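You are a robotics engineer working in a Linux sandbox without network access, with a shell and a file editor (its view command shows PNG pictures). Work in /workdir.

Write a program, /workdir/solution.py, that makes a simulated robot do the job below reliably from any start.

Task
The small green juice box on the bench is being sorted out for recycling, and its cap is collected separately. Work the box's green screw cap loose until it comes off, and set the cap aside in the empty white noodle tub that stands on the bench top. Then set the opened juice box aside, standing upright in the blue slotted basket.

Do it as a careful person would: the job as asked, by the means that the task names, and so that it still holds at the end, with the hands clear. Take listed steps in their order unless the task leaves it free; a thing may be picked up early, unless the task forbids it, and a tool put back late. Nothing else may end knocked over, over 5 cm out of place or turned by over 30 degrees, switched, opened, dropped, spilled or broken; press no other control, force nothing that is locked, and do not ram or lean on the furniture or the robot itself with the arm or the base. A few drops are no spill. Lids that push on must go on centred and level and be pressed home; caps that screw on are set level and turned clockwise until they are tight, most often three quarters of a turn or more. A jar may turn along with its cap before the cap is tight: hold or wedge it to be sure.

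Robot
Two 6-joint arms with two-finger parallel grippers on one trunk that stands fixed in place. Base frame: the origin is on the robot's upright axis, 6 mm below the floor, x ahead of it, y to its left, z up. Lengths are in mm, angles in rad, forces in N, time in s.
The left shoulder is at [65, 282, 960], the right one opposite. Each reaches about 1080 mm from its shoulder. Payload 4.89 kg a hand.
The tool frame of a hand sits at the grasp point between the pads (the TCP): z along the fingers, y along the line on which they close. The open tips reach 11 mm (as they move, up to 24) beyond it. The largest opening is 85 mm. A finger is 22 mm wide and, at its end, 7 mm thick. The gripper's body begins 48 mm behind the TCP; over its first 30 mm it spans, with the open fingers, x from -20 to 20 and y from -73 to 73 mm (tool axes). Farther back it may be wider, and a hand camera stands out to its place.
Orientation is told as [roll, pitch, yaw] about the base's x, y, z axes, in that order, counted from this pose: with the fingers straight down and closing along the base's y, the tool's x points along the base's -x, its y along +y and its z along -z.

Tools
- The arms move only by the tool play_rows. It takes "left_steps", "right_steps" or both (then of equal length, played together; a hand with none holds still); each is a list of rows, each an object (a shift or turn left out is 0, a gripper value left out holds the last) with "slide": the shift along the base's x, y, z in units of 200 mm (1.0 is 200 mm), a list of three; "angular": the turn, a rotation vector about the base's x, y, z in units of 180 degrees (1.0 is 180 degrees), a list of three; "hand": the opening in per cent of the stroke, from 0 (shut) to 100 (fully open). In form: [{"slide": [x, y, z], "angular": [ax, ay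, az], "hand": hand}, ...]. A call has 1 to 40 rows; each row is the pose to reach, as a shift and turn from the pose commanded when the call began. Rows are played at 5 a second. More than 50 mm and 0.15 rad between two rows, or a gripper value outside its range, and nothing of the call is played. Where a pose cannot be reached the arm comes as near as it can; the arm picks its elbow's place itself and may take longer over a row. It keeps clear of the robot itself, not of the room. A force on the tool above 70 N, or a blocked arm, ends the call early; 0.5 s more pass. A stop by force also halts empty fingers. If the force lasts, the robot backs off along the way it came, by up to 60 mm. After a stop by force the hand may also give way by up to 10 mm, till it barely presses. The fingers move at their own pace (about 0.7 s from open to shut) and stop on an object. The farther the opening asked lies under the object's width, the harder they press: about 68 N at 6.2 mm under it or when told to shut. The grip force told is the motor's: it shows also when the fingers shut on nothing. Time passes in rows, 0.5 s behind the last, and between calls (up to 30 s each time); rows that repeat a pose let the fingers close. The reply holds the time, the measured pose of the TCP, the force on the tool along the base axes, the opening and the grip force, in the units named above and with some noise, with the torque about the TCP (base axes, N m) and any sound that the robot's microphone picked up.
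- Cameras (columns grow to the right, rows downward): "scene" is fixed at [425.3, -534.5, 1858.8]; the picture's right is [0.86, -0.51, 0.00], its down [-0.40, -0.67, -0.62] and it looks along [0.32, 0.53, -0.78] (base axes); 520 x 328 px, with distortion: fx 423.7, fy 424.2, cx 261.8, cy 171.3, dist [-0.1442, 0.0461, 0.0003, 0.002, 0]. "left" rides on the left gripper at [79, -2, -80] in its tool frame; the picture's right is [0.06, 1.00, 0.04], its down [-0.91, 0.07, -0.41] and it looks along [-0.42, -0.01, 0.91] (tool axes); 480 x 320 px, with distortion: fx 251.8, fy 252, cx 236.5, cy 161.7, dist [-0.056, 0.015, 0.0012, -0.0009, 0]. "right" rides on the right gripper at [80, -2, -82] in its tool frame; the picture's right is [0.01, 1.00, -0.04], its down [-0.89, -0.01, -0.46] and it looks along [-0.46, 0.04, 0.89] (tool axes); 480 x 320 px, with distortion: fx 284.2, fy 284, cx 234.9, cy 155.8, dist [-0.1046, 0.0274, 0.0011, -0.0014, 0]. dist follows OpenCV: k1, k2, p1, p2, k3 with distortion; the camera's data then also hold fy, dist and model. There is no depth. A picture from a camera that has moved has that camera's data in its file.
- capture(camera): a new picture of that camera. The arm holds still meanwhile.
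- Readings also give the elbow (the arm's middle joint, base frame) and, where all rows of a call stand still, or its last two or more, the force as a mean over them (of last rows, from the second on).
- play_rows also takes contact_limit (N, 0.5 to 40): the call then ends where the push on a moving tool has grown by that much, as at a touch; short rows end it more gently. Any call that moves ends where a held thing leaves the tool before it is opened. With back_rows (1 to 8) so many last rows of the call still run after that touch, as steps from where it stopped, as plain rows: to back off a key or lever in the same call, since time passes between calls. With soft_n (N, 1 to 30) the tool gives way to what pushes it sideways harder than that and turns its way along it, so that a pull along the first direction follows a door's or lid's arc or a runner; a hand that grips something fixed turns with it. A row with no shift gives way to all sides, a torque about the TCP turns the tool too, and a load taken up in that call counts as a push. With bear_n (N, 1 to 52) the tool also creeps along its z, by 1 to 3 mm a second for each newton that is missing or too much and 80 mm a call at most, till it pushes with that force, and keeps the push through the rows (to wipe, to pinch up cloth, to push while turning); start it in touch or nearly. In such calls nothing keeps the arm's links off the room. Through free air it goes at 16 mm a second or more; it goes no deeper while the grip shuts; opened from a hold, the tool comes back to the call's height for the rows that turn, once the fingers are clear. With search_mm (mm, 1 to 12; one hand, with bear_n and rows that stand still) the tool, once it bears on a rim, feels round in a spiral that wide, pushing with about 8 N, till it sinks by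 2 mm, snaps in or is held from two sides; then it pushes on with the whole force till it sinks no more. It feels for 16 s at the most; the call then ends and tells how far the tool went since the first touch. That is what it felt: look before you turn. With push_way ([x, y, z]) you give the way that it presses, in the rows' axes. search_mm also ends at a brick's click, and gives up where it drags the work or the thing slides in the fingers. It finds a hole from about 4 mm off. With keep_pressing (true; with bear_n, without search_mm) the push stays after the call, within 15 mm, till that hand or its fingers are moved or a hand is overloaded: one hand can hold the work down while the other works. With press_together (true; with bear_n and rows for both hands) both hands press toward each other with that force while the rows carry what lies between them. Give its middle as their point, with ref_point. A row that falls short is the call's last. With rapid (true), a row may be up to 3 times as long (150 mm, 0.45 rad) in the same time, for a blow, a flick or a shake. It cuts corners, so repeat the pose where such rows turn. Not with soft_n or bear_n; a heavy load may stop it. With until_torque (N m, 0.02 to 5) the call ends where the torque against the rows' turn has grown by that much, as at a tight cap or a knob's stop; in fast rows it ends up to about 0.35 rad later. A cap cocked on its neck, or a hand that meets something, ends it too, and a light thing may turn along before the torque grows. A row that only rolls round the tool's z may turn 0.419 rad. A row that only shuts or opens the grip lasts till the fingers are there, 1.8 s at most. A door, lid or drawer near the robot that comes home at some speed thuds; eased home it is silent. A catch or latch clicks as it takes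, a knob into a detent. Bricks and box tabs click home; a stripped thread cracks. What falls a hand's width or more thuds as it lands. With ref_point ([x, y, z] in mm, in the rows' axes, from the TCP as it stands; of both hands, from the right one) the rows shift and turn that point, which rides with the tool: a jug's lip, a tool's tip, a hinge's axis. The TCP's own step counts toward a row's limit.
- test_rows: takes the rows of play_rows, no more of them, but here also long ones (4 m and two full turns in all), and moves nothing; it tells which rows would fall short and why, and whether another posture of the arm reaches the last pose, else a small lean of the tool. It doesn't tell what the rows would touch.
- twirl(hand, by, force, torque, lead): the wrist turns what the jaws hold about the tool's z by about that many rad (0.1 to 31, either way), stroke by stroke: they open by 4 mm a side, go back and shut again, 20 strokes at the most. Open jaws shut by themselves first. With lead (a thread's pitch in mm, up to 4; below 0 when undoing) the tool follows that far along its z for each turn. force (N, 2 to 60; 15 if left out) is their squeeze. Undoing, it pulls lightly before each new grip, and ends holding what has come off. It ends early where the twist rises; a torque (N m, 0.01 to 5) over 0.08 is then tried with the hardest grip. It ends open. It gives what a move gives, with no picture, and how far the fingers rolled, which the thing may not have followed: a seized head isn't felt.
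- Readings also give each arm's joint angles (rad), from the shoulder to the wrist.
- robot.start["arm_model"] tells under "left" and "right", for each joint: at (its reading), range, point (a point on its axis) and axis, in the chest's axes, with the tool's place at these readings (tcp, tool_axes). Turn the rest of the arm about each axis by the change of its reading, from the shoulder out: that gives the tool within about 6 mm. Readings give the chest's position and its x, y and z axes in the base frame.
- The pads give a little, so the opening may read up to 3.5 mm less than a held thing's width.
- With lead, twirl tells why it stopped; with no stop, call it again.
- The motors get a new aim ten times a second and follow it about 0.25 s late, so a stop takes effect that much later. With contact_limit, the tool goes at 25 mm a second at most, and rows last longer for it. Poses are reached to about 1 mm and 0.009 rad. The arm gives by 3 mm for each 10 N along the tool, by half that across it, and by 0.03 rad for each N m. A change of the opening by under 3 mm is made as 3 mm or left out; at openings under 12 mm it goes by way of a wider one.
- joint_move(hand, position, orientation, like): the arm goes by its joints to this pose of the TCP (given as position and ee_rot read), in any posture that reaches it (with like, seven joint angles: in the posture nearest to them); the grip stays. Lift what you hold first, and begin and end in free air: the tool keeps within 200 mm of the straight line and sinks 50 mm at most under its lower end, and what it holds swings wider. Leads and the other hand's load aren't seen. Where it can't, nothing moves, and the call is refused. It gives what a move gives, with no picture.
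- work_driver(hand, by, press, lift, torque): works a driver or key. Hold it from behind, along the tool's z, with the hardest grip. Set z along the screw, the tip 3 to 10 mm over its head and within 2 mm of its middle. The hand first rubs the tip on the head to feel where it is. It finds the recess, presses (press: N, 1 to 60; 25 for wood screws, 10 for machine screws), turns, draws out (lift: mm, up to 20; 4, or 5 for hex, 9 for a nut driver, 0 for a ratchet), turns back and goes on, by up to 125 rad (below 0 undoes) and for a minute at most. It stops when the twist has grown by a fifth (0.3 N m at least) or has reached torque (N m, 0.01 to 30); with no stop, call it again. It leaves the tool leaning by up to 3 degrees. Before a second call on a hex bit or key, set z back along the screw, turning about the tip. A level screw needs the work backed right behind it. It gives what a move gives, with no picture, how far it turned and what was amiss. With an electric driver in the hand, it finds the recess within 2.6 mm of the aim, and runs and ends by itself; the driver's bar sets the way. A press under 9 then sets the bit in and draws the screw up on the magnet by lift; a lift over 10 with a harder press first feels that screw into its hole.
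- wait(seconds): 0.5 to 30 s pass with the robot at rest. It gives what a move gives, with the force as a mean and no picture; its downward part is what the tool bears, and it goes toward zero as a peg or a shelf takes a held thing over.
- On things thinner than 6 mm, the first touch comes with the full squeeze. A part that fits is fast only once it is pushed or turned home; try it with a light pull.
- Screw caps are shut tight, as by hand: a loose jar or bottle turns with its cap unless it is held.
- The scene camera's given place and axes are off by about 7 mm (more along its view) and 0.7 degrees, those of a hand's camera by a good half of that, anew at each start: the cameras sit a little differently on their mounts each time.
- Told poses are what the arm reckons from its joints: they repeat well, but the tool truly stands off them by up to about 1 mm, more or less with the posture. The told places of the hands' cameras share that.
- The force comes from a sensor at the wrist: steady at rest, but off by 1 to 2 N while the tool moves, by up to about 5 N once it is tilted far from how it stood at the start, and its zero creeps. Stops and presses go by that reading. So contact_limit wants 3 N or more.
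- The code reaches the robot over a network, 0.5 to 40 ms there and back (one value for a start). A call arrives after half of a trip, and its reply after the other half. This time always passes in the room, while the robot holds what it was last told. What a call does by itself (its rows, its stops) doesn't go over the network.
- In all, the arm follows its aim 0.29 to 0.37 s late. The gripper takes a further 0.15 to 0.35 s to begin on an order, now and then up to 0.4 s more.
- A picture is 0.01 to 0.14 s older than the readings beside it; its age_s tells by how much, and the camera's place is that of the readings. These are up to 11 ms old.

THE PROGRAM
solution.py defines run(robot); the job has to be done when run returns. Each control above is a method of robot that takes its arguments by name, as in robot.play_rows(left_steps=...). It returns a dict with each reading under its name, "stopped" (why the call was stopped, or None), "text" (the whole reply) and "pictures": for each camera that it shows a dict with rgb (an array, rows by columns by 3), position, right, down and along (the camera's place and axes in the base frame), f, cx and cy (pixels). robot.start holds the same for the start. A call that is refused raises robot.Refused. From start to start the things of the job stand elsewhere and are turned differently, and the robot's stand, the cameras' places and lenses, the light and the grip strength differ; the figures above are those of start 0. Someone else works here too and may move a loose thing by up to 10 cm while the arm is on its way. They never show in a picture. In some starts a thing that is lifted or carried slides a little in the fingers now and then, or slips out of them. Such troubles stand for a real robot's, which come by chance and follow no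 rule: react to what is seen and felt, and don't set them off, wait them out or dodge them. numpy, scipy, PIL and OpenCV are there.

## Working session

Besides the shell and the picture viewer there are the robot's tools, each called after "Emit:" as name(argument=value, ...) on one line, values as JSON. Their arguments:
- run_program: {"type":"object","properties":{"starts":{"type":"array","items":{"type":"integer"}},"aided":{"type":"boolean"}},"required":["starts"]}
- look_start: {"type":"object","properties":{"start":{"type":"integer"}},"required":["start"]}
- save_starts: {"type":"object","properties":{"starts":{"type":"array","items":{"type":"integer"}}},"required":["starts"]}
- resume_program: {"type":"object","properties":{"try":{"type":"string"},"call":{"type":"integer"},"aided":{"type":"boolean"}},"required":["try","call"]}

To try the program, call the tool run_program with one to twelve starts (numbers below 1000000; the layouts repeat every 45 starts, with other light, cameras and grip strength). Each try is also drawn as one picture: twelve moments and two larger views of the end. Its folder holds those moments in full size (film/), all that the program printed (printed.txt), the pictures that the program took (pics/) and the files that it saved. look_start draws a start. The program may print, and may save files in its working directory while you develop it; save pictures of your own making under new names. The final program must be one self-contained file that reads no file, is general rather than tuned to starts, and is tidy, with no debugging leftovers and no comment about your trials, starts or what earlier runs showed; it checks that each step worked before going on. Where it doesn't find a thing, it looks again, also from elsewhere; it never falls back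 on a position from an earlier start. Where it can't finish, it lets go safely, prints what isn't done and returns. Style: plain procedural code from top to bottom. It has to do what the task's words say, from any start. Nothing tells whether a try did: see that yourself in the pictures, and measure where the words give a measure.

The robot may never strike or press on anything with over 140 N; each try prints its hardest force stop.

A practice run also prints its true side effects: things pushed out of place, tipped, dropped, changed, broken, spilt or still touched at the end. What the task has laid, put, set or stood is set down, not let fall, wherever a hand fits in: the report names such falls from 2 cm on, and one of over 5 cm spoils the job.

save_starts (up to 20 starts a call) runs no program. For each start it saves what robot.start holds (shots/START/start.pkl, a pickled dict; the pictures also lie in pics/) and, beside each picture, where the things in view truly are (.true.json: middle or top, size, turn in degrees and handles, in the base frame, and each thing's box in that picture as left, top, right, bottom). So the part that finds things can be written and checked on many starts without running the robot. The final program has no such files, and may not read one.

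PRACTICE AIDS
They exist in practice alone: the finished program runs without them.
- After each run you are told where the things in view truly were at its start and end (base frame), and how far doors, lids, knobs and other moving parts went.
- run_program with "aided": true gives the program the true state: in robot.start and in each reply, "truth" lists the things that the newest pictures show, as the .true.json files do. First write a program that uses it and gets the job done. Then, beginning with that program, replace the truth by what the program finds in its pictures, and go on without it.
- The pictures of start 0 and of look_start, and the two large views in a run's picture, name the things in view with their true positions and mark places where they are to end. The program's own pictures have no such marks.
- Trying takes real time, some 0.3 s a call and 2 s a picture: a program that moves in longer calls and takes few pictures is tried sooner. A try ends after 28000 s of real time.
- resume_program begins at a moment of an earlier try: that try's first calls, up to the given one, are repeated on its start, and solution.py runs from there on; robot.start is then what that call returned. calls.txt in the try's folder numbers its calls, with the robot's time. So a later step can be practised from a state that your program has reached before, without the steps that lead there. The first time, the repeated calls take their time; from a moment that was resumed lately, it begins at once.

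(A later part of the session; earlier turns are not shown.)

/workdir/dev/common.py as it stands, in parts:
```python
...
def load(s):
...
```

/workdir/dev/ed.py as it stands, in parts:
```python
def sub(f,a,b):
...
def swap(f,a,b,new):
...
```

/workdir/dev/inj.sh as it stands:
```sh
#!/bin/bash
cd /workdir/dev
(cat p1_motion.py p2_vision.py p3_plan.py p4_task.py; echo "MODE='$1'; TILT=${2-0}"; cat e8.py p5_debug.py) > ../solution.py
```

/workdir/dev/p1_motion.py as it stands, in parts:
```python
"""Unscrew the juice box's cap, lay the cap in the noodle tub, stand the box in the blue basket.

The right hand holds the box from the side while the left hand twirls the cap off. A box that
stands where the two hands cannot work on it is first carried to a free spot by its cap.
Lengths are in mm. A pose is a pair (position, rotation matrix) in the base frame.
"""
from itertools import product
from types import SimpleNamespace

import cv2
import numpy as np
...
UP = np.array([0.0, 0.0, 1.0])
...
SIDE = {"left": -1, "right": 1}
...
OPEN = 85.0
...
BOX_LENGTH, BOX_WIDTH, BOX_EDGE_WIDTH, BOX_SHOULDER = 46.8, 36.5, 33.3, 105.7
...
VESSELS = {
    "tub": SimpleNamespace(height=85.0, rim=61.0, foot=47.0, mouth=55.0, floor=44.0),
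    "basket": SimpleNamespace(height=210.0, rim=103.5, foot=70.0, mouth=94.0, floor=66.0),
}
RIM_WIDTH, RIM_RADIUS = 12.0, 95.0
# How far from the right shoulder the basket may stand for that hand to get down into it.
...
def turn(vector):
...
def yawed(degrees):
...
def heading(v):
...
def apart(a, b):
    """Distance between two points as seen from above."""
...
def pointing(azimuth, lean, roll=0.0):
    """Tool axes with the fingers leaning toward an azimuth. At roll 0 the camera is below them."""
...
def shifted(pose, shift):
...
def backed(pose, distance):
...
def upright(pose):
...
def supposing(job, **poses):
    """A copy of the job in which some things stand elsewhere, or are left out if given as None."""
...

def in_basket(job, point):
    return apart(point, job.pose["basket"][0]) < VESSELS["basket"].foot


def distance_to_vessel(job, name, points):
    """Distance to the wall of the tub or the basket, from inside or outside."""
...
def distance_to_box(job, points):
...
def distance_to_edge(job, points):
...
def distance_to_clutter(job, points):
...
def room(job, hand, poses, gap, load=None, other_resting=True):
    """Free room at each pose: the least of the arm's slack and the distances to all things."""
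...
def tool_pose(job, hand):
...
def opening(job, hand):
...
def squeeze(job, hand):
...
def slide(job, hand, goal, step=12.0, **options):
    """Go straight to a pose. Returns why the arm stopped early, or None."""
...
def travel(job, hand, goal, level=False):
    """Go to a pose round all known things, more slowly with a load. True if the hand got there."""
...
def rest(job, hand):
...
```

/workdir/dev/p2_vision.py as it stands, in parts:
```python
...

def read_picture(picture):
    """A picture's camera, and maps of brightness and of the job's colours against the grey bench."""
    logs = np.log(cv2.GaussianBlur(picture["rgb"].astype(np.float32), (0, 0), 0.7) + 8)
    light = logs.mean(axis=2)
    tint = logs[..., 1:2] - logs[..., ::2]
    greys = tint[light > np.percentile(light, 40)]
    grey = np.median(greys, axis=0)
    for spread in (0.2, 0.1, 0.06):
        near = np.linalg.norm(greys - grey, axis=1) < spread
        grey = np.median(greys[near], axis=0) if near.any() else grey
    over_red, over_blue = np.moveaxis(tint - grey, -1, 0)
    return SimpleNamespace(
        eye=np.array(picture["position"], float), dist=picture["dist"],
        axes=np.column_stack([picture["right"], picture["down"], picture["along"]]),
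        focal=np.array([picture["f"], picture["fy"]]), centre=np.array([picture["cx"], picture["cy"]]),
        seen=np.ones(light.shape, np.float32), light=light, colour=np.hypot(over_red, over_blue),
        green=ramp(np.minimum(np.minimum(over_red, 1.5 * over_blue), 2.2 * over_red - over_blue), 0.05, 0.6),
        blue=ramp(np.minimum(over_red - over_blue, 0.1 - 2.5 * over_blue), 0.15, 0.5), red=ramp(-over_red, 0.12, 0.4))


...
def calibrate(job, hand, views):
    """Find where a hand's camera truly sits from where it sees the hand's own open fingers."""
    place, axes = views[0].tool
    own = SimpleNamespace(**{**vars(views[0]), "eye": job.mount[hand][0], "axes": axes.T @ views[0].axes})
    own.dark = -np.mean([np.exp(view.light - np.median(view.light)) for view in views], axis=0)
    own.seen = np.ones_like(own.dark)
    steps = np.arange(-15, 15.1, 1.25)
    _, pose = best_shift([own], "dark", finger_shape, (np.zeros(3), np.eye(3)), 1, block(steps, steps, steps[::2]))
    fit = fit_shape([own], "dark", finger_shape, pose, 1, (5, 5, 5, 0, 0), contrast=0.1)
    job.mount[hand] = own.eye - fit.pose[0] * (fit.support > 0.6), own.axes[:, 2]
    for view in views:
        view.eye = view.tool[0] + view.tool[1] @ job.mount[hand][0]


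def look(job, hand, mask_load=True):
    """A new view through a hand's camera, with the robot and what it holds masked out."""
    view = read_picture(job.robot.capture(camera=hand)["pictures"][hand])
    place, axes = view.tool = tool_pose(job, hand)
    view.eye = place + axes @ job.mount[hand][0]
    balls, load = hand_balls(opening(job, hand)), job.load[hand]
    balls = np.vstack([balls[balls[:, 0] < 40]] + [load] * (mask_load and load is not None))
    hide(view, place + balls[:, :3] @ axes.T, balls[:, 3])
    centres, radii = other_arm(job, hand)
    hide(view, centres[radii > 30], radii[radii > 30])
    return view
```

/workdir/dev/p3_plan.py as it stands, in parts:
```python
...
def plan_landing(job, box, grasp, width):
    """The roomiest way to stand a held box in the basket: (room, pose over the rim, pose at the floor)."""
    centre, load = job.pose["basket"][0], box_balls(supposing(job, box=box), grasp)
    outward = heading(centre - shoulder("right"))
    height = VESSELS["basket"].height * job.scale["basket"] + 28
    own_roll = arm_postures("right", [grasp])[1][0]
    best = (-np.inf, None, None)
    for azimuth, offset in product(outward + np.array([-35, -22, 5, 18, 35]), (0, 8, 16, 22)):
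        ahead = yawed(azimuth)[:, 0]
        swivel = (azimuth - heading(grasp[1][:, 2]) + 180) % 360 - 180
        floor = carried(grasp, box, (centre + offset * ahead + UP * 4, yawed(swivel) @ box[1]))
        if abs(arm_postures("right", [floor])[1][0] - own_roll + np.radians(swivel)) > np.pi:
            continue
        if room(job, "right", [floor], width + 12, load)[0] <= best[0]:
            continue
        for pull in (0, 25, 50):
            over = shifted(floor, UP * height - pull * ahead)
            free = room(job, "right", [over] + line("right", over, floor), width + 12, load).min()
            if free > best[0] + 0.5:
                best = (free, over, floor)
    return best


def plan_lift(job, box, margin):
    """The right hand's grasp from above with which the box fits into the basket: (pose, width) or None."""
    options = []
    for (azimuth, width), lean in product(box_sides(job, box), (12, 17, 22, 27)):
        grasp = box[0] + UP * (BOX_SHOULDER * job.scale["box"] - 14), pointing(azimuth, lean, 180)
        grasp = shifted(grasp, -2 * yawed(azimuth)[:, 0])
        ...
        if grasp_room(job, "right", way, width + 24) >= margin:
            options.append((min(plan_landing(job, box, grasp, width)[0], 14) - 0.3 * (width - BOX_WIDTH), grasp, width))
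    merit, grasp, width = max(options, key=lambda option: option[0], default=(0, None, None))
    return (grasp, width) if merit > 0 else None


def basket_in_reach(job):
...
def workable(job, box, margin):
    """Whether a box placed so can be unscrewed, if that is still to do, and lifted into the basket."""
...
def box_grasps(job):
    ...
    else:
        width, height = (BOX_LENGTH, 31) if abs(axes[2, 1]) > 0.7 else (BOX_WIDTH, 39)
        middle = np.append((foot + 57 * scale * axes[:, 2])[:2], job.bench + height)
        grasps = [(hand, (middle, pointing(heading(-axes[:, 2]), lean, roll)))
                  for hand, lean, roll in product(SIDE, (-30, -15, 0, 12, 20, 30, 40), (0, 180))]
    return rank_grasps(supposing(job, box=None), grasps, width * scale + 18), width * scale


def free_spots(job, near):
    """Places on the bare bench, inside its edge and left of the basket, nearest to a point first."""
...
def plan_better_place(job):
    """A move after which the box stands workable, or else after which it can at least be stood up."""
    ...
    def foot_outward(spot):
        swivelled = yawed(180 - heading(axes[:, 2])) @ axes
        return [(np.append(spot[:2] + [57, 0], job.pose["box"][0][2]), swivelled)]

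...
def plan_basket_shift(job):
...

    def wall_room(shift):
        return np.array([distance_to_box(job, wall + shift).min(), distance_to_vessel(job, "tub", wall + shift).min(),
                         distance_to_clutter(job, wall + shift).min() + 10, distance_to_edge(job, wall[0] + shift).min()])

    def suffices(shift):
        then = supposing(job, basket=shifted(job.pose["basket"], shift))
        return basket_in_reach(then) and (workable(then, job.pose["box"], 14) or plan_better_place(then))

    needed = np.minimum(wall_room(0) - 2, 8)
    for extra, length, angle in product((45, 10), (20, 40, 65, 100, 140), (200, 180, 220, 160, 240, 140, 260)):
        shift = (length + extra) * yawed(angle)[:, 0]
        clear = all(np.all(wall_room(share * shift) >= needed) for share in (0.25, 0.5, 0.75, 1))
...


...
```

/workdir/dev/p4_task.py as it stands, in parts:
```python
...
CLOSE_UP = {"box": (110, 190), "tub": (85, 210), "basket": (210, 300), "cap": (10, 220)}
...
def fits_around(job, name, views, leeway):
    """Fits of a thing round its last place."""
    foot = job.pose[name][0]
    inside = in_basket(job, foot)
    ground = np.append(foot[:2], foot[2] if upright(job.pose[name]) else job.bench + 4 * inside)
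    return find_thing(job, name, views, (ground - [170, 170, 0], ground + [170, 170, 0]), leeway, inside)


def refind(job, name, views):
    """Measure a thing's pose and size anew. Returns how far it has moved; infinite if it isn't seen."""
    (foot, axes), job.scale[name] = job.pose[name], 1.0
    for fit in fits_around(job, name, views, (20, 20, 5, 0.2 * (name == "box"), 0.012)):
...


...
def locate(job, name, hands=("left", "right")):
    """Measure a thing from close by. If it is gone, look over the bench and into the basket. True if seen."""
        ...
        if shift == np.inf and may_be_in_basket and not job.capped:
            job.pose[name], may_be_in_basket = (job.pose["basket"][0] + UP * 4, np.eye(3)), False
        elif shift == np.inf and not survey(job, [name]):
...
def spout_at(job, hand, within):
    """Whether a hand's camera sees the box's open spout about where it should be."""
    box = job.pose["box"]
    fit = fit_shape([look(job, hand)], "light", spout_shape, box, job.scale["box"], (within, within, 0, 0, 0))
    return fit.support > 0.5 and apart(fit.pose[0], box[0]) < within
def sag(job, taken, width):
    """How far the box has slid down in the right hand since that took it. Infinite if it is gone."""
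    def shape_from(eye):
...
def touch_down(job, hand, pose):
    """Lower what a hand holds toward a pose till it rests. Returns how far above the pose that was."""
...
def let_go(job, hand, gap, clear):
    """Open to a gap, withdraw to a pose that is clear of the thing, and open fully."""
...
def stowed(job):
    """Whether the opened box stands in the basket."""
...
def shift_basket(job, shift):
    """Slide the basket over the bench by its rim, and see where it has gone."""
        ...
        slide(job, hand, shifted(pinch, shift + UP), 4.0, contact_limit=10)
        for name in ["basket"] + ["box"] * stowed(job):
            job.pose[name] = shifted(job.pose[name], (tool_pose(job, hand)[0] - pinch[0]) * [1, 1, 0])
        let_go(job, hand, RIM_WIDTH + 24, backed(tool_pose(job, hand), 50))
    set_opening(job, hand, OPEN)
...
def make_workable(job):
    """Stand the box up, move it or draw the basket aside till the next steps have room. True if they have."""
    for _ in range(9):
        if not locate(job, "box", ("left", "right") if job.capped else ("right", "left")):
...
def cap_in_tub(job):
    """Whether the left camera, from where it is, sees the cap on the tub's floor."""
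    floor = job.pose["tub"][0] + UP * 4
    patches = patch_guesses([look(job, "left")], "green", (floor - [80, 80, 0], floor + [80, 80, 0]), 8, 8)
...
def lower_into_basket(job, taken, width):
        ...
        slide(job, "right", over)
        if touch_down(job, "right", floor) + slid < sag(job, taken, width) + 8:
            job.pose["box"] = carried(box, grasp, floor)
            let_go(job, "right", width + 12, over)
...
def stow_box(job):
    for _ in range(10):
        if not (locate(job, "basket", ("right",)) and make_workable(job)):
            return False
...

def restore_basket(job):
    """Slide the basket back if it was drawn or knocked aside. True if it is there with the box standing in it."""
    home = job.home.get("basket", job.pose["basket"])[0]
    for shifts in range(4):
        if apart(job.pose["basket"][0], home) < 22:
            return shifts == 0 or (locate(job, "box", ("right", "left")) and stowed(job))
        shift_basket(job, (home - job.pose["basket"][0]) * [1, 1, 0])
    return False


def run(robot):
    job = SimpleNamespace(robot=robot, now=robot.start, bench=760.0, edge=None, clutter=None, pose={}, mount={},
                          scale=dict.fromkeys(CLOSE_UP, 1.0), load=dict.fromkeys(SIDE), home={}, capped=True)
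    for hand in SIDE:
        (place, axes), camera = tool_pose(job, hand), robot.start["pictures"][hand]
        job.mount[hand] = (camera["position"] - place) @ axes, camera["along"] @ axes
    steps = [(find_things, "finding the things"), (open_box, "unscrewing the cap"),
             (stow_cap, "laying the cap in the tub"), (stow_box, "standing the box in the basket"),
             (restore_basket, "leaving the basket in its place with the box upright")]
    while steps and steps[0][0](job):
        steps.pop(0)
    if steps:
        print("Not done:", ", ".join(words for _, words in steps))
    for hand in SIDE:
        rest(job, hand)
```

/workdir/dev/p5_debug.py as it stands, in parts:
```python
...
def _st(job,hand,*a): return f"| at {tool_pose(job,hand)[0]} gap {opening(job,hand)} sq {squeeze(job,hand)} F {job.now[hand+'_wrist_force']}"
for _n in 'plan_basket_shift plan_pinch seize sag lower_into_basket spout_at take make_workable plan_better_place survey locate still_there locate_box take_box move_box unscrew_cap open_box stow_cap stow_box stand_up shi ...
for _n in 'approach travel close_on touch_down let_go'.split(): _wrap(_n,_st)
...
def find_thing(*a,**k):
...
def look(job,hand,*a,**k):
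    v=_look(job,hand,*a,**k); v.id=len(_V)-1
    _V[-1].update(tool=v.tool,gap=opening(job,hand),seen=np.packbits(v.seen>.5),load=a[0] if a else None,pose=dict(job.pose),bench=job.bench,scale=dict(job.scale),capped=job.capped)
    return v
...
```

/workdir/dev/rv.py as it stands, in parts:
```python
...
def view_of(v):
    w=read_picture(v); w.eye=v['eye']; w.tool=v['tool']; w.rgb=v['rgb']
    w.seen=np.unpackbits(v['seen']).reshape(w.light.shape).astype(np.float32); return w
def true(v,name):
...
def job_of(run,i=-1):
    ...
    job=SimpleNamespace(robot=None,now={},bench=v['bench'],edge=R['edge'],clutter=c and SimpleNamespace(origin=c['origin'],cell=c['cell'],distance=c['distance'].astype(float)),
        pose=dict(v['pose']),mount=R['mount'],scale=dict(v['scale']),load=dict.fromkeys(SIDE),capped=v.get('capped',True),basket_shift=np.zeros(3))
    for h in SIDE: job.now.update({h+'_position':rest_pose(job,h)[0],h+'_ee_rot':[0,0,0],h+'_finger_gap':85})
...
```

```bash
cd /workdir/dev && cp p1_motion.py p2_vision.py p3_plan.py p4_task.py old/ && cat > /tmp/e.py <<'EOF'
from ed import *
f='p2_vision.py'
swap(f,'def read_picture(picture):','    over_red, over_blue =','''def read_picture(picture, grey=None):
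    """A picture's camera, and maps of brightness and of the job's colours against the grey bench.

    grey is about the tint that this camera gives the bench. Without it, the commonest tint is taken.
    """
    logs = np.log(cv2.GaussianBlur(picture["rgb"].astype(np.float32), (0, 0), 0.7) + 8)
    light = logs.mean(axis=2)
    tint = logs[..., 1:2] - logs[..., ::2]
    greys, spreads = tint[light > np.percentile(light, 40)], (0.1, 0.06)
    if grey is None:
        grey, spreads = np.median(greys, axis=0), (0.2, *spreads)
    for spread in spreads:
        near = np.linalg.norm(greys - grey, axis=1) < spread
        grey = np.median(greys[near], axis=0) if near.any() else grey
''')
sub(f,'eye=np.array(picture["position"], float), dist=picture["dist"],','eye=np.array(picture["position"], float), dist=picture["dist"], grey=grey,')
sub(f,'''    """Find where a hand's camera truly sits from where it sees the hand's own open fingers."""
''','''    """Note a hand camera's colour cast, and find where it truly sits from how it sees the open fingers."""
    job.grey[hand] = np.median([view.grey for view in views], axis=0)
''')
sub(f,'''["pictures"][hand])
    place, axes = view.tool''','''["pictures"][hand], job.grey.get(hand))
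    place, axes = view.tool''')

f='p1_motion.py'
swap(f,'"""Unscrew the juice','from itertools','''"""Unscrew the juice box's cap, lay the cap in the noodle tub, stand the box in the blue basket.

The hand cameras find the things. The right hand holds the box from the side while the left hand
twirls the cap off; then the right hand takes the box from above and lowers it into the basket.
A box that has no room round it, or has fallen over, is first stood on a free spot. A basket that
is out of reach or in the way is slid aside by its rim, and slid back at the end.

Lengths are in mm. A pose is a pair (position, rotation matrix) in the base frame.
"""
''')
sub(f,'''def in_basket(job, point):
    return apart(point, job.pose["basket"][0]) < VESSELS["basket"].foot
''','''def in_basket(job, name):
    foot, axes = job.pose[name]
    return bool(apart(foot + 40 * axes[:, 2], job.pose["basket"][0]) < VESSELS["basket"].foot)


def ground_under(job, name):
    return job.bench + FLOOR_THICKNESS * (name not in VESSELS and in_basket(job, name))


def slid_basket(job, shift):
    """The poses that change when the basket slides by a shift."""
    return {name: shifted(job.pose[name], shift) for name in ("basket", "box") if in_basket(job, name)}
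''')
sub(f,'RIM_WIDTH, RIM_RADIUS = 12.0, 95.0','RIM_WIDTH, RIM_RADIUS, FLOOR_THICKNESS = 12.0, 95.0, 4.0')

f='p3_plan.py'
sub(f,'(centre + offset * ahead + UP * 4, yawed','(centre + offset * ahead + UP * FLOOR_THICKNESS, yawed')
sub(f,'[:2], job.bench + height)','[:2], ground_under(job, "box") + height)')
sub(f,'(-30, -15, 0, 12, 20, 30, 40)','(-30, -20, -12, 0, 12, 20, 30, 40)')
sub(f,'''        return [(np.append(spot[:2] + [57, 0], job.pose["box"][0][2]), swivelled)]''','''        return [(spot + [57, 0, job.pose["box"][0][2] - ground_under(job, "box")], swivelled)]''')
swap(f,'    def wall_room(shift):','    needed = np.minimum(wall_room(0)','''    def wall_room(shift):
        to_box = 99 if in_basket(job, "box") else distance_to_box(job, wall + shift).min()
        return np.array([to_box, distance_to_vessel(job, "tub", wall + shift).min(),
                         distance_to_clutter(job, wall + shift).min() + 10,
                         distance_to_edge(job, wall[0] + shift).min()])

    def suffices(shift):
        then = supposing(job, **slid_basket(job, shift))
        return basket_in_reach(then) and (workable(then, then.pose["box"], 14) or plan_better_place(then))

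''')
sub(f,'''            options.append((min(plan_landing(job, box, grasp, width)[0], 14) - 0.3 * (width - BOX_WIDTH), grasp, width))
''','''            free = plan_landing(job, box, grasp, width)[0]
            options.append((min(free, 14) - 0.3 * (width - BOX_WIDTH), grasp, width))
''')

f='p4_task.py'
swap(f,'''    foot = job.pose[name][0]
    inside = in_basket''','''

def refind''','''    foot = job.pose[name][0]
    ground = np.append(foot[:2], foot[2] if upright(job.pose[name]) else ground_under(job, name))
    area = ground - [170, 170, 0], ground + [170, 170, 0]
    return find_thing(job, name, views, area, leeway, in_basket(job, name))
''')
sub(f,'''job.pose[name], may_be_in_basket = (job.pose["basket"][0] + UP * 4, np.eye(3)), False''','''job.pose[name], may_be_in_basket = shifted(job.pose["basket"], UP * FLOOR_THICKNESS), False''')
sub(f,'Infinite if it is gone."""','Infinite if gone or not seen."""')
sub(f,'''    box = job.pose["box"]
    return bool(not job.capped and upright(box) and in_basket(job, box[0]))''','''    return bool(not job.capped and upright(job.pose["box"]) and in_basket(job, "box"))''')
sub(f,'''        for name in ["basket"] + ["box"] * stowed(job):
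            job.pose[name] = shifted(job.pose[name], (tool_pose(job, hand)[0] - pinch[0]) * [1, 1, 0])
''','''        job.pose.update(slid_basket(job, (tool_pose(job, hand)[0] - pinch[0]) * [1, 1, 0]))
''')
sub(f,'for _ in range(9):','for _ in range(16):')
sub(f,'''    for _ in range(10):
        if not (locate(job, "basket"''','''    for _ in range(14):
        if not (locate(job, "basket"''')
sub(f,'floor = job.pose["tub"][0] + UP * 4','floor = job.pose["tub"][0] + UP * FLOOR_THICKNESS')
sub(f,'''        if touch_down(job, "right", floor) + slid < sag(job, taken, width) + 8:
''','''        early = touch_down(job, "right", floor)
        # An early touch is the floor only if the box has slid that much farther on the way down.
        if early < 8 or abs(sag(job, taken, width) - slid - early) < 8:
''')
swap(f,'def restore_basket(job):',None,'''def restore_basket(job):
    """Slide the basket back if it was drawn or knocked aside. True if it is there and nothing fell over in it."""
    if "basket" not in job.home:
        return True
    home, filled = job.home["basket"][0], stowed(job)
    for shifts in range(4):
        if apart(job.pose["basket"][0], home) < 22:
            return not (shifts and filled) or (locate(job, "box", ("right", "left")) and stowed(job))
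        shift_basket(job, (home - job.pose["basket"][0]) * [1, 1, 0])
    return False


def free_hands(job):
    """Lower whatever a hand still carries onto a free spot of the bench, and let go of all things."""
    for hand in SIDE:
        if squeeze(job, hand) > 5 and job.load[hand] is not None:
            place, axes = tool_pose(job, hand)
            for spot in free_spots(job, place)[:8]:
                if travel(job, hand, (spot + UP * 150, axes), level=True):
                    break
            slide(job, hand, (np.append(tool_pose(job, hand)[0][:2], job.bench), axes), 3.0, contact_limit=4)
        if opening(job, hand) < OPEN - 5:
            let_go(job, hand, opening(job, hand) + 18, backed(tool_pose(job, hand), 60))
    return True


def withdraw(job):
    for hand in SIDE:
        rest(job, hand)
    return True


def attempt(job, step):
    """Do a step. It has failed if the robot refuses a call or an arm is blocked."""
    try:
        return step(job)
    except (job.robot.Refused, RuntimeError) as error:
        print("Stopped:", error)
        return False


def run(robot):
    job = SimpleNamespace(robot=robot, now=robot.start, bench=760.0, edge=None, clutter=None, capped=True,
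                          pose={}, home={}, scale=dict.fromkeys(CLOSE_UP, 1.0),
                          mount={}, grey={}, load=dict.fromkeys(SIDE))
    for hand in SIDE:
        (place, axes), camera = tool_pose(job, hand), robot.start["pictures"][hand]
        job.mount[hand] = (camera["position"] - place) @ axes, camera["along"] @ axes

    steps = [(find_things, "finding the things"), (open_box, "unscrewing the cap"),
             (stow_cap, "laying the cap in the tub"), (stow_box, "standing the box in the basket")]
    while steps and attempt(job, steps[0][0]):
        steps.pop(0)
    undone = [words for _, words in steps]

    for step, words in ((free_hands, "letting go"), (restore_basket, "sliding the basket back with the box upright"),
                        (withdraw, "drawing the hands back")):
        if not attempt(job, step):
            undone.append(words)
    if undone:
        print("Not done:", ", ".join(undone))
''')
sub('rv.py','w=read_picture(v);',"w=read_picture(v,v.get('grey'));")
sub('p5_debug.py',"_V[-1].update(tool=v.tool,","_V[-1].update(grey=job.grey.get(hand),tool=v.tool,")
sub('p5_debug.py',"'plan_basket_shift plan_pinch","'free_hands plan_basket_shift plan_pinch")
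sub('rv.py',"basket_shift=np.zeros(3)","home={},grey={}")
EOF
PYTHONPATH=. python /tmp/e.py && ./inj.sh over 0.25 && grep -n "in_basket" p*.py && python -m py_compile ../solution.py; cat st.py
```

```text
p1_motion.py:185:def in_basket(job, name):
p1_motion.py:191:    return job.bench + FLOOR_THICKNESS * (name not in VESSELS and in_basket(job, name))
p1_motion.py:196:    return {name: shifted(job.pose[name], shift) for name in ("basket", "box") if in_basket(job, name)}
p3_plan.py:211:        to_box = 99 if in_basket(job, "box") else distance_to_box(job, wall + shift).min()
p4_task.py:51:    return find_thing(job, name, views, area, leeway, in_basket(job, name))
p4_task.py:86:    may_be_in_basket = name not in VESSELS
p4_task.py:93:        if shift == np.inf and may_be_in_basket and not job.capped:
p4_task.py:94:            job.pose[name], may_be_in_basket = shifted(job.pose["basket"], UP * FLOOR_THICKNESS), False
p4_task.py:208:    return bool(not job.capped and upright(job.pose["box"]) and in_basket(job, "box"))
import glob,re,collections,sys
S=collections.defaultdict(list)
for f in sorted(glob.glob('/workdir/runs/0*/log.txt')):
    run=int(f.split('/')[-2][:3])
    if run<int(sys.argv[1]) or run==22: continue
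    st=int(f.split('start')[1].split('/')[0]); cur=None; out=''; sq=0
    for l in open(f):
        if ' take ' in l and ' box ' in l and '-> True' in l:
            out+='.'; cur=True
        elif ' let_go' in l or 'INJECT' in l: cur=None
        elif cur:
            m=re.search(r'close_on.*sq ([\d.]+)',l)
            if m: sq=float(m[1])
            if 'held thing left' in l: out=out[:-1]+'X'; cur=None; S['sq'].append(sq)
            m=re.search(r' sag .*-> ([\d.]+|inf)',l)
            if m and float(m[1])>9: out=out[:-1]+'s'
    S[st].append(out)
print(sorted(S.pop('sq')))
print('; '.join(f"{k}: {' '.join(S[k])}" for k in sorted(S)))
```

Emit:
run_program(starts=[1,2,4,7,8,9,10,12,14,18], aided=true)

```text
start 1: the program ran to its end; ended at 284 s after 188 calls; force stops 0; side effects: none; picture: runs/026_start1/film.png
truly, at the start (base frame, mm): juice box middle [771.0, 48.0, 822.0], turned 123.0 degrees; noodle tub middle [781.0, 409.0, 806.0], turned -36.0 degrees; blue waste basket top [912.0, -129.0, 767.0], turned -1.0 degrees; lid middle [771.0, 48.0, 879.0], turned 123.0 degrees; waste basket middle [912.0, -129.0, 869.0], turned -1.0 degrees
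truly, at the end (base frame, mm): juice box middle [913.0, -129.0, 826.0], turned -156.0 degrees; noodle tub middle [781.0, 409.0, 806.0], turned -36.0 degrees; blue waste basket top [912.0, -129.0, 767.0], turned -1.0 degrees; lid middle [782.0, 408.0, 773.0], turned 144.0 degrees

start 2: the program ran to its end; ended at 185 s after 133 calls; force stops 0; side effects: juice tipped; picture: runs/026_start2/film.png
truly, at the start (base frame, mm): juice box middle [747.0, -23.0, 813.0], turned -131.0 degrees; noodle tub middle [860.0, 170.0, 797.0], turned 81.0 degrees; lid middle [747.0, -23.0, 870.0], turned -131.0 degrees; waste basket middle [894.0, -217.0, 859.0], turned 9.0 degrees
truly, at the end (base frame, mm): juice box middle [915.0, -211.0, 782.0], turned -108.0 degrees; noodle tub middle [860.0, 170.0, 797.0], turned 81.0 degrees
Not done: standing the box in the basket

start 4: the program ran to its end; ended at 247 s after 187 calls; force stops 0; side effects: juice tipped; spare basket was pushed out of place; juice was dropped, not set down; picture: runs/026_start4/film.png
truly, at the start (base frame, mm): juice box middle [840.0, 291.0, 819.0], turned -1.0 degrees; noodle tub middle [726.0, 274.0, 803.0], turned -116.0 degrees; blue waste basket top [898.0, -46.0, 764.0], turned -12.0 degrees; lid middle [840.0, 291.0, 876.0], turned -1.0 degrees; waste basket middle [898.0, -46.0, 865.0], turned -12.0 degrees
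truly, at the end (base frame, mm): juice box middle [895.0, -34.0, 788.0], turned 122.0 degrees; noodle tub middle [726.0, 274.0, 803.0], turned -116.0 degrees; blue waste basket top [880.0, -40.0, 764.0], turned -76.0 degrees; lid middle [726.0, 273.0, 770.0], turned 46.0 degrees
Not done: standing the box in the basket

start 7: the program ran to its end; ended at 212 s after 154 calls; force stops 0; side effects: juice tipped; juice was dropped, not set down; picture: runs/026_start7/film.png
truly, at the start (base frame, mm): juice box middle [828.0, 143.0, 818.0], turned -106.0 degrees; noodle tub middle [719.0, 298.0, 802.0], turned 124.0 degrees; blue waste basket top [883.0, -109.0, 763.0], turned -4.0 degrees; lid middle [828.0, 143.0, 875.0], turned -106.0 degrees; waste basket middle [883.0, -109.0, 864.0], turned -4.0 degrees
truly, at the end (base frame, mm): juice box middle [885.0, -135.0, 787.0], turned 95.0 degrees; noodle tub middle [719.0, 298.0, 802.0], turned 124.0 degrees; blue waste basket top [886.0, -128.0, 763.0], turned -5.0 degrees; lid middle [720.0, 299.0, 769.0], turned -78.0 degrees
Not done: standing the box in the basket

start 8: the program ran to its end; ended at 304 s after 209 calls; force stops 0; side effects: none; picture: runs/026_start8/film.png
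truly, at the start (base frame, mm): juice box middle [724.0, -61.0, 827.0], turned -60.0 degrees; noodle tub middle [792.0, 287.0, 810.0], turned 63.0 degrees; blue waste basket top [879.0, -120.0, 771.0], turned -7.0 degrees; lid middle [724.0, -61.0, 884.0], turned -60.0 degrees; waste basket middle [879.0, -120.0, 873.0], turned -7.0 degrees; paper ball middle [977.0, -268.0, 786.0], turned -41.0 degrees
truly, at the end (base frame, mm): juice box middle [900.0, -125.0, 831.0], turned -15.0 degrees; noodle tub middle [792.0, 287.0, 810.0], turned 63.0 degrees

start 9: the program ran to its end; ended at 431 s after 301 calls; force stops 0; side effects: none; picture: runs/026_start9/film.png
truly, at the start (base frame, mm): juice box middle [741.0, -65.0, 826.0], turned -30.0 degrees; noodle tub middle [847.0, 369.0, 809.0], turned -76.0 degrees; blue waste basket top [868.0, -138.0, 770.0], turned 1.0 degrees; lid middle [741.0, -65.0, 883.0], turned -30.0 degrees; waste basket middle [868.0, -138.0, 872.0], turned 1.0 degrees
truly, at the end (base frame, mm): juice box middle [890.0, -129.0, 830.0], turned 24.0 degrees; noodle tub middle [847.0, 369.0, 809.0], turned -76.0 degrees; blue waste basket top [868.0, -138.0, 770.0], turned 1.0 degrees

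start 10: the program ran to its end; ended at 589 s after 423 calls; force stops 0; side effects: none; picture: runs/026_start10/film.png
truly, at the start (base frame, mm): juice box middle [835.0, 224.0, 816.0], turned 99.0 degrees; noodle tub middle [782.0, 439.0, 800.0], turned -47.0 degrees; blue waste basket top [912.0, -55.0, 761.0], turned 2.0 degrees; lid middle [835.0, 224.0, 873.0], turned 99.0 degrees; waste basket middle [912.0, -55.0, 862.0], turned 2.0 degrees
truly, at the end (base frame, mm): juice box middle [933.0, -60.0, 820.0], turned 168.0 degrees; noodle tub middle [782.0, 439.0, 800.0], turned -47.0 degrees; blue waste basket top [912.0, -55.0, 761.0], turned 2.0 degrees; lid middle [783.0, 439.0, 766.0], turned 158.0 degrees

start 12: the program ran to its end; ended at 254 s after 190 calls; force stops 0; side effects: juice tipped; juice was dropped, not set down; picture: runs/026_start12/film.png
truly, at the start (base frame, mm): juice box middle [747.0, 11.0, 812.0], turned -162.0 degrees; noodle tub middle [795.0, 423.0, 796.0], turned 72.0 degrees; blue waste basket top [868.0, -95.0, 757.0], turned -6.0 degrees; lid middle [747.0, 11.0, 869.0], turned -162.0 degrees; waste basket middle [868.0, -95.0, 858.0], turned -6.0 degrees
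truly, at the end (base frame, mm): juice box middle [880.0, -103.0, 775.0], turned -136.0 degrees; noodle tub middle [795.0, 423.0, 796.0], turned 72.0 degrees; lid middle [796.0, 422.0, 762.0], turned -116.0 degrees
Not done: standing the box in the basket

start 14: the program ran to its end; ended at 272 s after 193 calls; force stops 0; side effects: spare basket tipped; juice tipped; spare basket was pushed out of place; juice was dropped, not set down; picture: runs/026_start14/film.png
truly, at the start (base frame, mm): juice box middle [823.0, 206.0, 811.0], turned -143.0 degrees; noodle tub middle [724.0, 580.0, 795.0], turned -28.0 degrees; blue waste basket top [879.0, -48.0, 756.0], turned -1.0 degrees; lid middle [823.0, 206.0, 868.0], turned -143.0 degrees; green basket's bag middle [961.0, 589.0, 891.0]; green basket's bag drawstring middle [968.0, 595.0, 894.0]; waste basket middle [962.0, 588.0, 858.0], turned 4.0 degrees; waste basket middle [879.0, -48.0, 858.0], turned -1.0 degrees; orange peel middle [961.0, 588.0, 833.0], turned 74.0 degrees; paper ball middle [924.0, 256.0, 776.0], turned -107.0 degrees; outer folded bag strip middle [979.0, 369.0, 764.0], its own corners [[869.0, 421.0, 753.0], [877.0, 301.0, 753.0], [984.0, 309.0, 753.0], [975.0, 428.0, 753.0]], 37% lying open; wad of stained kitchen paper middle [963.0, 588.0, 792.0], turned 89.0 degrees; bin bag roll middle [999.0, 370.0, 771.0], turned -86.0 degrees; inner folded bag strip middle [998.0, 370.0, 769.0], its own corners [[976.0, 428.0, 753.0], [985.0, 309.0, 753.0], [1006.0, 310.0, 754.0], [997.0, 430.0, 754.0]], 15% lying open
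truly, at the end (base frame, mm): juice box middle [833.0, 70.0, 780.0], turned -152.0 degrees; noodle tub middle [725.0, 580.0, 795.0], turned -28.0 degrees; blue waste basket top [875.0, 15.0, 820.0], turned 24.0 degrees; lid middle [725.0, 580.0, 762.0], turned -91.0 degrees
Not done: standing the box in the basket

start 18: the program ran to its end; ended at 221 s after 158 calls; force stops 0; side effects: juice tipped; juice was dropped, not set down; picture: runs/026_start18/film.png
truly, at the start (base frame, mm): juice box middle [1024.0, 213.0, 823.0], turned -155.0 degrees; noodle tub middle [765.0, 599.0, 806.0], turned 49.0 degrees; blue waste basket top [869.0, 20.0, 767.0], turned 11.0 degrees; waste basket middle [869.0, 20.0, 869.0], turned 11.0 degrees; green basket's bag middle [949.0, 629.0, 902.0]; green basket's bag drawstring middle [956.0, 635.0, 905.0]; waste basket middle [950.0, 628.0, 869.0], turned 6.0 degrees
truly, at the end (base frame, mm): juice box middle [888.0, 20.0, 791.0], turned -13.0 degrees; noodle tub middle [765.0, 599.0, 806.0], turned 49.0 degrees; blue waste basket top [880.0, 14.0, 767.0], turned 11.0 degrees
Not done: standing the box in the basket
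```

```bash
cd /workdir/dev && python st.py 10; for f in $(grep -l "held thing left" ../runs/0*/log.txt); do awk -v F=$(basename $(dirname $f)) '/INJECT/{inj=NR} / (move_box|carry_to_basket|lower_into_basket|lay_cap|shift_basket|unscrew_cap) /{ph=$3} / (travel|touch_down|take|approach) /{last=$0} /STOP.*held thing left/{sub(/^ */,"",last); print F, ph, substr(last,1,120)}' $f; done
```

```text
[22.2, 23.1, 24.9, 25.6, 26.1, 27.5, 29.0, 29.4, 29.7, 29.7, 29.7, 30.2, 30.5, 31.5, 31.6, 32.1, 32.1, 32.3, 32.6, 36.1, 36.1, 36.3, 37.0, 37.3, 38.3, 39.1, 39.4, 40.1, 49.9]
0:  ....X.. X.X X..; 1:   ... .s . ...; 2:   .; 3:   ...... ss  .XXXXX.ss; 4:  ...s .ss; 5:  X.X.XX.X..ss; 6:   ...X..; 7:   ....s ..; 8:  .. ...s ....; 9:  ..X.X.; 10:   X.s.XX.sss.; 11:  ....s; 12:   ... ... .. ..; 13:  ..; 14:   .... ..; 15: X. s..s; 16: .s .s.X.s; 17: .X.s; 18: .s ..; 19: .X. .s; 20: .s ..s; 21: ..; 22: ..; 23: .s ....s; 24: .s; 25: .ss; 26:  .s; 27: .s; 28: . .XX.s; 29: .s; 30: XsXs; 31:   s; 32: . ...; 33: .s; 34: ..; 58: .Xs; 103: .s
011_start0 unscrew_cap 171s #86 travel right <[ 909.5 -109.1 1099.8] az25 ln22 x25> arr -> False | at [ 769.9  143.2 1047.9] gap 42.8 sq 0.0 F 
011_start3 unscrew_cap 143s #70 travel right <[ 926.3  -69.  1092.3] az27 ln22 x28> arr -> False | at [716.6 162.7 952.1] gap 32.3 sq 0.1 F [-0
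011_start8 unscrew_cap 70s #46 travel right <[674.6  42.5 861.1] az-60 ln62 x120> -> True | at [674.5  42.4 861.2] gap 66.8 sq 0.1 F [-0.6, 1.5
016_start0 carry_to_basket 277s #163 travel right <[ 906.4  -96.4 1101.4] az-2 ln22 x-2> -> False | at [ 841.     7.5 1101.1] gap 30.4 sq 0.0 F [-0
017_start0 move_box 44s #27 approach left <[828.3 204.4 901.5] az0 ln0 x174> -> True | at [828.  204.  901.8] gap 45.2 sq 0.0 F [-0.3, 0.6, 
017_start0 carry_to_basket 198s #106 travel right <[ 808.    56.3 1098.6] az73 ln22 x73> -> False | at [ 793.9   47.5 1059.1] gap 40.8 sq 0.2 F [0.
017_start15 carry_to_basket 144s #71 travel right <[ 817.5   37.7 1086.2] az5 ln22 x6> -> False | at [817.1  38.1 926. ] gap 27.9 sq 0.1 F [-1.0, 0.
017_start17 lower_into_basket 177s #91 travel right <[ 866.3 -154.7 1102.2] az-16 ln22 x-15> -> False | at [ 850.8  -57.6 1123.2] gap 29.6 sq 0.0 F [0
017_start19 carry_to_basket 179s #91 travel right <[ 798.6   76.  1096. ] az66 ln22 x67> -> False | at [ 798.1   75.5 1095.9] gap 29.6 sq 0.0 F [-0.
018_start0 move_box 43s #27 approach left <[827.7 204.6 903.1] az0 ln0 x174> -> True | at [828.1 204.8 902.3] gap 45.2 sq 0.1 F [-0.6, 0.4, 
018_start30 move_box 50s #31 travel left <[855.8 125.3 915.2] az-6 ln10 x172> -> False | at [855.4 125.6 915. ] gap 24.0 sq 0.1 F [0.9, -0.2,
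018_start30 carry_to_basket 216s #115 travel right <[ 829.6   44.4 1095.2] az59 ln27 x60> -> False | at [788.3  19.4 980.6] gap 39.2 sq 0.0 F [0.1, 
021_start58 carry_to_basket 244s #116 travel right <[ 781.4   99.5 1087.9] az38 ln22 x38> -> False | at [781.2  99.3 966.6] gap 29.7 sq 0.0 F [1.1, 
022_start10 move_box 56s #32 travel left <[822.9 199.7 907.5] az99 ln0 x-134> -> False | at [825.7 204.  907.4] gap 20.0 sq 0.1 F [0.6, 0.4, 
022_start6 move_box 369s #182 travel left <[794.4 240.2 876.5] az50 ln70 x50> -> False | at [793.9 239.  877.2] gap 39.9 sq 0.1 F [1.5, 0.1,
022_start6 move_box 483s #230 approach left <[853.6 297.5 795.6] az-118 ln30 x-118> -> True | at [853.6 297.6 795.5] gap 65.1 sq 0.1 F [0.6,
022_start6 move_box 544s #259 travel left <[820.2 236.1 877.3] az-50 ln60 x130> -> False | at [827.4 249.3 880.1] gap 40.9 sq 0.1 F [1.1, -0
022_start6 move_box 592s #279 approach left <[872.6 176.8 795.6] az-36 ln15 x-36> -> True | at [872.  176.4 795.7] gap 65.1 sq 0.1 F [1.1, 0
022_start6 move_box 641s #301 approach left <[835.6 199.3 795.6] az-0 ln30 x180> -> True | at [835.9 200.1 796.2] gap 64.8 sq 0.1 F [1.1, -0
022_start6 move_box 686s #325 approach left <[841.  198.  795.6] az-0 ln30 x180> -> True | at [840.4 197.9 795.6] gap 65.1 sq 0.0 F [1.0, -0
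022_start6 move_box 744s #354 travel left <[825.9 213.5 877.5] az-70 ln60 x-70> -> False | at [839.6 208.1 883.6] gap 39.2 sq 0.1 F [1.0, -0
024_start16 move_box 243s #182 approach right <[664.6 220.4 795.2] az-29 ln20 x151> -> True | at [665.  220.1 794.5] gap 65.2 sq 0.0 F [-0.8,
024_start6 move_box 331s #215 approach right <[815.  124.3 804. ] az-0 ln20 x180> -> True | at [814.3 124.2 803.9] gap 55.3 sq 0.1 F [0.0, -
025_start28 move_box 191s #133 approach left <[769.9  54.6 793.7] az-33 ln40 x147> -> True | at [769.9  54.1 794.3] gap 54.9 sq 0.1 F [-0.2, 
025_start28 move_box 267s #186 travel left <[813.1 116.1 867.8] az-100 ln50 x-100> -> False | at [804.4 119.8 871. ] gap 30.1 sq 0.1 F [-2.3,
025_start3 move_box 194s #136 travel right <[805.1 110.1 869.6] az80 ln70 x80> -> False | at [769.4  58.8 913.5] gap 30.4 sq 0.0 F [-1.0, -0
025_start3 move_box 231s #166 approach left <[751.6 152.5 796.4] az-57 ln40 x123> -> True | at [752.5 152.5 796. ] gap 55.1 sq 0.0 F [-1.7, 
025_start3 move_box 274s #195 approach left <[757.7 143.3 796.4] az-57 ln40 x123> -> True | at [757.9 143.2 796.4] gap 55.1 sq 0.0 F [-1.7, 
025_start3 move_box 327s #229 travel left <[819.4  88.3 869.5] az-120 ln50 x-120> -> False | at [811.5  95.7 873. ] gap 30.0 sq 0.0 F [0.4, 
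025_start3 move_box 367s #255 approach left <[766.5  18.8 796.4] az34 ln40 x-146> -> True | at [766.6  18.7 796.5] gap 55.1 sq 0.1 F [-0.2, 
025_start5 lay_cap 137s #89 approach right <[854.9  83.8 840.9] az-5 ln22 x-5> -> True | at [854.6  83.7 841.2] gap 72.4 sq 0.0 F [-0.4, 0.
025_start5 carry_to_basket 150s #98 travel right <[ 819.8   97.2 1086.5] az-1 ln22 x-1> -> False | at [ 819.4   97.2 1009.2] gap 41.1 sq 0.0 F [0.1
025_start5 move_box 230s #155 approach right <[843.9  74.4 789.2] az-1 ln20 x179> -> True | at [844.1  74.8 790. ] gap 55.2 sq 0.1 F [0.1, 0
025_start5 carry_to_basket 312s #210 approach right <[867.4 104.6 842.1] az-10 ln22 x-10> -> True | at [867.8 104.7 842. ] gap 70.4 sq 0.0 F [0.0, 
025_start5 carry_to_basket 348s #243 travel right <[ 818.9   97.1 1085.9] az-1 ln22 x-1> -> False | at [ 818.4   97.4 1053.6] gap 39.6 sq 0.0 F [0.
025_start5 move_box 512s #356 travel left <[762.4  39.3 862.3] az-70 ln70 x-70> -> False | at [762.5  39.7 862.5] gap 37.6 sq 0.1 F [2.9, 2.
026_start10 move_box 47s #41 approach left <[834.1 224.7 892.7] az0 ln0 x176> -> True | at [834.4 224.9 892.8] gap 45.2 sq 0.1 F [0.2, 1.1, 0
026_start10 move_box 304s #214 travel left <[771.9 114.9 869. ] az-90 ln60 x-91> -> False | at [756.  132.7 876.1] gap 39.6 sq 0.0 F [1.0, 3.
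026_start10 move_box 365s #257 approach right <[741.1 190.7 787.2] az21 ln20 x-159> -> True | at [740.7 190.7 787.9] gap 66.0 sq 0.1 F [-0.2,
026_start9 move_box 273s #192 travel left <[789.5  63.8 878. ] az-120 ln50 x-120> -> False | at [763.3  54.4 887.9] gap 30.0 sq 0.0 F [0.1, 
026_start9 carry_to_basket 366s #254 travel right <[ 807.    52.3 1100.9] az60 ln22 x60> -> False | at [807.1  51.6 978. ] gap 30.4 sq 0.0 F [1.0, 
```

```bash
cd /workdir/dev && for s in 2 4 7 12 18; do echo == $s; sed -n '/INJECT/,$p' ../runs/026_start$s/log.txt | grep "TRUE.*juice\|find_thing.*box\|plan_\|move_box\|shift_basket" | sed 's/  */ /g' | cut -c1-150 | tail -9; done
```

```text
== 2
 178s #131 plan_better_place -> None
 178s #131 plan_better_place -> None
 178s #131 plan_better_place -> None
 178s #131 plan_better_place -> None
 178s #131 plan_better_place -> None
 178s #131 plan_better_place -> None
 178s #131 plan_better_place -> None
 178s #131 plan_better_place -> None
 178s #131 plan_better_place -> None
== 4
 239s #185 plan_better_place -> None
 239s #185 plan_better_place -> None
 239s #185 plan_better_place -> None
 239s #185 plan_better_place -> None
 239s #185 plan_better_place -> None
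 239s #185 plan_better_place -> None
 239s #185 plan_better_place -> None
 239s #185 plan_better_place -> None
 239s #185 plan_better_place -> None
== 7
 203s #152 plan_better_place -> None
 203s #152 plan_better_place -> None
 203s #152 plan_better_place -> None
 203s #152 plan_better_place -> None
 203s #152 plan_better_place -> None
 203s #152 plan_better_place -> None
 203s #152 plan_better_place -> None
 203s #152 plan_better_place -> None
 203s #152 plan_better_place -> None
== 12
 243s #186 plan_better_place -> None
 243s #186 plan_better_place -> None
 243s #186 plan_better_place -> None
 243s #186 plan_better_place -> None
 243s #186 plan_better_place -> None
 243s #186 plan_better_place -> None
 243s #186 plan_better_place -> None
 243s #186 plan_better_place -> None
 243s #186 plan_better_place -> None
== 18
 209s #154 plan_better_place -> None
 209s #154 plan_better_place -> None
 209s #154 plan_better_place -> None
 209s #154 plan_better_place -> None
 209s #154 plan_better_place -> None
 209s #154 plan_better_place -> None
 209s #154 plan_better_place -> None
 209s #154 plan_better_place -> None
 209s #154 plan_better_place -> None
```

```bash
cd /workdir/dev && cat > /tmp/t.py <<'EOF'
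from rv import *
for s in (2,4,7,12,18):
    job,V=job_of(f'026_start{s}')
    b=job.pose['box']; k=job.pose['basket'][0]
    t=[true(v,'juice box') for v in V if true(v,'juice box')][-1]
    print(s,'box mid',b[0]+59*b[1][:,2],'axis',heading(b[1][:,2]).round(),'broad up',abs(b[1][2,1])>.7,'true',t['centre'],t.get('tilt'),'basket',k)
    for sh in (0,60,120,180):
        then=supposing(job,**slid_basket(job,sh*yawed(190)[:,0]))
        (foot,axes),scale=then.pose['box'],job.scale['box']
        width,height=(BOX_LENGTH,31) if abs(axes[2,1])>.7 else (BOX_WIDTH,39)
        best=[]
        for hand,along,lean,roll,side in product(SIDE,(30,40,50,57,65,75,85),range(-20,21,5),(0,180),(-10,0,10)):
            middle=np.append((foot+along*scale*axes[:,2])[:2],ground_under(then,'box')+height)
            g=(middle,yawed(heading(-axes[:,2]))@turn([np.radians(side),0,0])@pointing(0,lean,roll))
            way=[g,backed(g,30),backed(g,60),shifted(g,UP*15),shifted(g,UP*240)]
            r=room(supposing(then,box=None),hand,way,width*scale+14).min()
            best.append((round(r,1),hand,along,lean,roll,side))
        best.sort(reverse=True); print('  ',sh,best[:2],[b for b in best if b[-1]==0][:2])
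EOF
PYTHONPATH=. python /tmp/t.py | sed 's/np.float64//g'
```

```text
Traceback (most recent call last):
  File "/tmp/t.py", line 1, in <module>
    from rv import *
  File "/workdir/dev/rv.py", line 2, in <module>
    from common import pickle,glob,sheet,json
  File "/workdir/dev/common.py", line 1, in <module>
    import pickle, json, numpy as np, cv2, glob, os
ModuleNotFoundError: No module named 'cv2'
```

```bash
cd /workdir/dev && cp /tmp/t.py t5.py && python t5.py | sed 's/np.float64//g'
```

```text
2 box mid [ 914.98 -208.5   780.63] axis -107.0 broad up False true [915.0, -211.0, 782.0] 91 basket [ 899.79 -203.1   755.01]
   0 [((1.7), 'right', 75, 5, 180, -10), ((1.6), 'right', 57, 10, 180, -10)] [((-2.8), 'right', 57, 10, 180, 0), ((-2.9), 'right', 50, 15, 180, 0)]
   60 [((2.5), 'right', 57, -10, 0, -10), ((1.9), 'right', 40, -5, 0, -10)] [((-2.8), 'right', 57, 10, 180, 0), ((-2.9), 'right', 65, -15, 0, 0)]
   120 [((2.5), 'right', 57, -10, 0, -10), ((1.9), 'right', 40, -5, 0, -10)] [((-2.8), 'right', 57, 10, 180, 0), ((-2.9), 'right', 65, -15, 0, 0)]
   180 [((2.5), 'right', 57, -10, 0, -10), ((1.9), 'right', 40, -5, 0, -10)] [((-2.8), 'right', 57, 10, 180, 0), ((-2.9), 'right', 65, -15, 0, 0)]
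4 box mid [894.03 -31.38 789.96] axis -57.0 broad up False true [895.0, -34.0, 788.0] 91 basket [879.52 -37.02 762.06]
   0 [((-1.8), 'right', 65, -15, 0, -10), ((-3.5), 'right', 50, -10, 0, -10)] [((-9.0), 'left', 40, -15, 180, 0), ((-10.0), 'left', 65, -20, 180, 0)]
   60 [((3.8), 'right', 40, -5, 0, -10), ((3.8), 'left', 40, -5, 0, -10)] [((-1.9), 'right', 65, -15, 0, 0), ((-1.9), 'left', 65, -15, 0, 0)]
   120 [((3.8), 'right', 40, -5, 0, -10), ((3.8), 'left', 40, -5, 0, -10)] [((-1.9), 'right', 65, -15, 0, 0), ((-1.9), 'left', 65, -15, 0, 0)]
   180 [((3.8), 'right', 40, -5, 0, -10), ((3.8), 'left', 40, -5, 0, -10)] [((-1.9), 'right', 65, -15, 0, 0), ((-1.9), 'left', 65, -15, 0, 0)]
7 box mid [ 886.67 -134.67  787.12] axis -90.0 broad up False true [885.0, -135.0, 787.0] 91 basket [ 886.82 -127.92  761.25]
   0 [((1.3), 'right', 57, 10, 180, 0), ((1.2), 'right', 30, 20, 180, 0)] [((1.3), 'right', 57, 10, 180, 0), ((1.2), 'right', 30, 20, 180, 0)]
   60 [((5.0), 'right', 65, 5, 180, 0), ((4.6), 'right', 75, 0, 180, 0)] [((5.0), 'right', 65, 5, 180, 0), ((4.6), 'right', 75, 0, 180, 0)]
   120 [((5.0), 'right', 65, 5, 180, 0), ((4.6), 'right', 75, 0, 180, 0)] [((5.0), 'right', 65, 5, 180, 0), ((4.6), 'right', 75, 0, 180, 0)]
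   180 [((5.0), 'right', 65, 5, 180, 0), ((4.6), 'right', 75, 0, 180, 0)] [((5.0), 'right', 65, 5, 180, 0), ((4.6), 'right', 75, 0, 180, 0)]
12 box mid [ 881.6  -102.1   775.65] axis -47.0 broad up True true [880.0, -103.0, 775.0] 90 basket [ 875.34 -101.03  753.41]
   0 [((3.3), 'right', 50, -10, 0, 0), ((1.6), 'right', 40, -5, 0, 0)] [((3.3), 'right', 50, -10, 0, 0), ((1.6), 'right', 40, -5, 0, 0)]
   60 [((4.6), 'right', 40, -5, 0, 0), ((3.8), 'right', 57, 10, 180, 0)] [((4.6), 'right', 40, -5, 0, 0), ((3.8), 'right', 57, 10, 180, 0)]
   120 [((4.6), 'right', 40, -5, 0, 0), ((4.6), 'left', 40, -5, 0, 0)] [((4.6), 'right', 40, -5, 0, 0), ((4.6), 'left', 40, -5, 0, 0)]
   180 [((4.6), 'right', 40, -5, 0, 0), ((4.6), 'left', 40, -5, 0, 0)] [((4.6), 'right', 40, -5, 0, 0), ((4.6), 'left', 40, -5, 0, 0)]
18 box mid [890.05  21.22 792.36] axis -16.0 broad up False true [888.0, 20.0, 791.0] 91 basket [882.05  14.12 766.14]
   0 [((-1.2), 'right', 65, -15, 0, -10), ((-6.0), 'right', 57, -15, 0, -10)] [((-6.7), 'left', 40, -15, 180, 0), ((-8.5), 'left', 30, -10, 180, 0)]
   60 [((3.4), 'right', 50, -10, 0, 0), ((3.3), 'right', 30, 0, 0, -10)] [((3.4), 'right', 50, -10, 0, 0), ((2.6), 'right', 40, -5, 0, 0)]
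   120 [((3.4), 'right', 75, 0, 180, -10), ((3.4), 'right', 50, -10, 0, 0)] [((3.4), 'right', 50, -10, 0, 0), ((2.6), 'right', 65, 5, 180, 0)]
   180 [((3.4), 'right', 75, 0, 180, -10), ((3.4), 'right', 50, -10, 0, 0)] [((3.4), 'right', 50, -10, 0, 0), ((3.4), 'left', 50, -10, 0, 0)]
```

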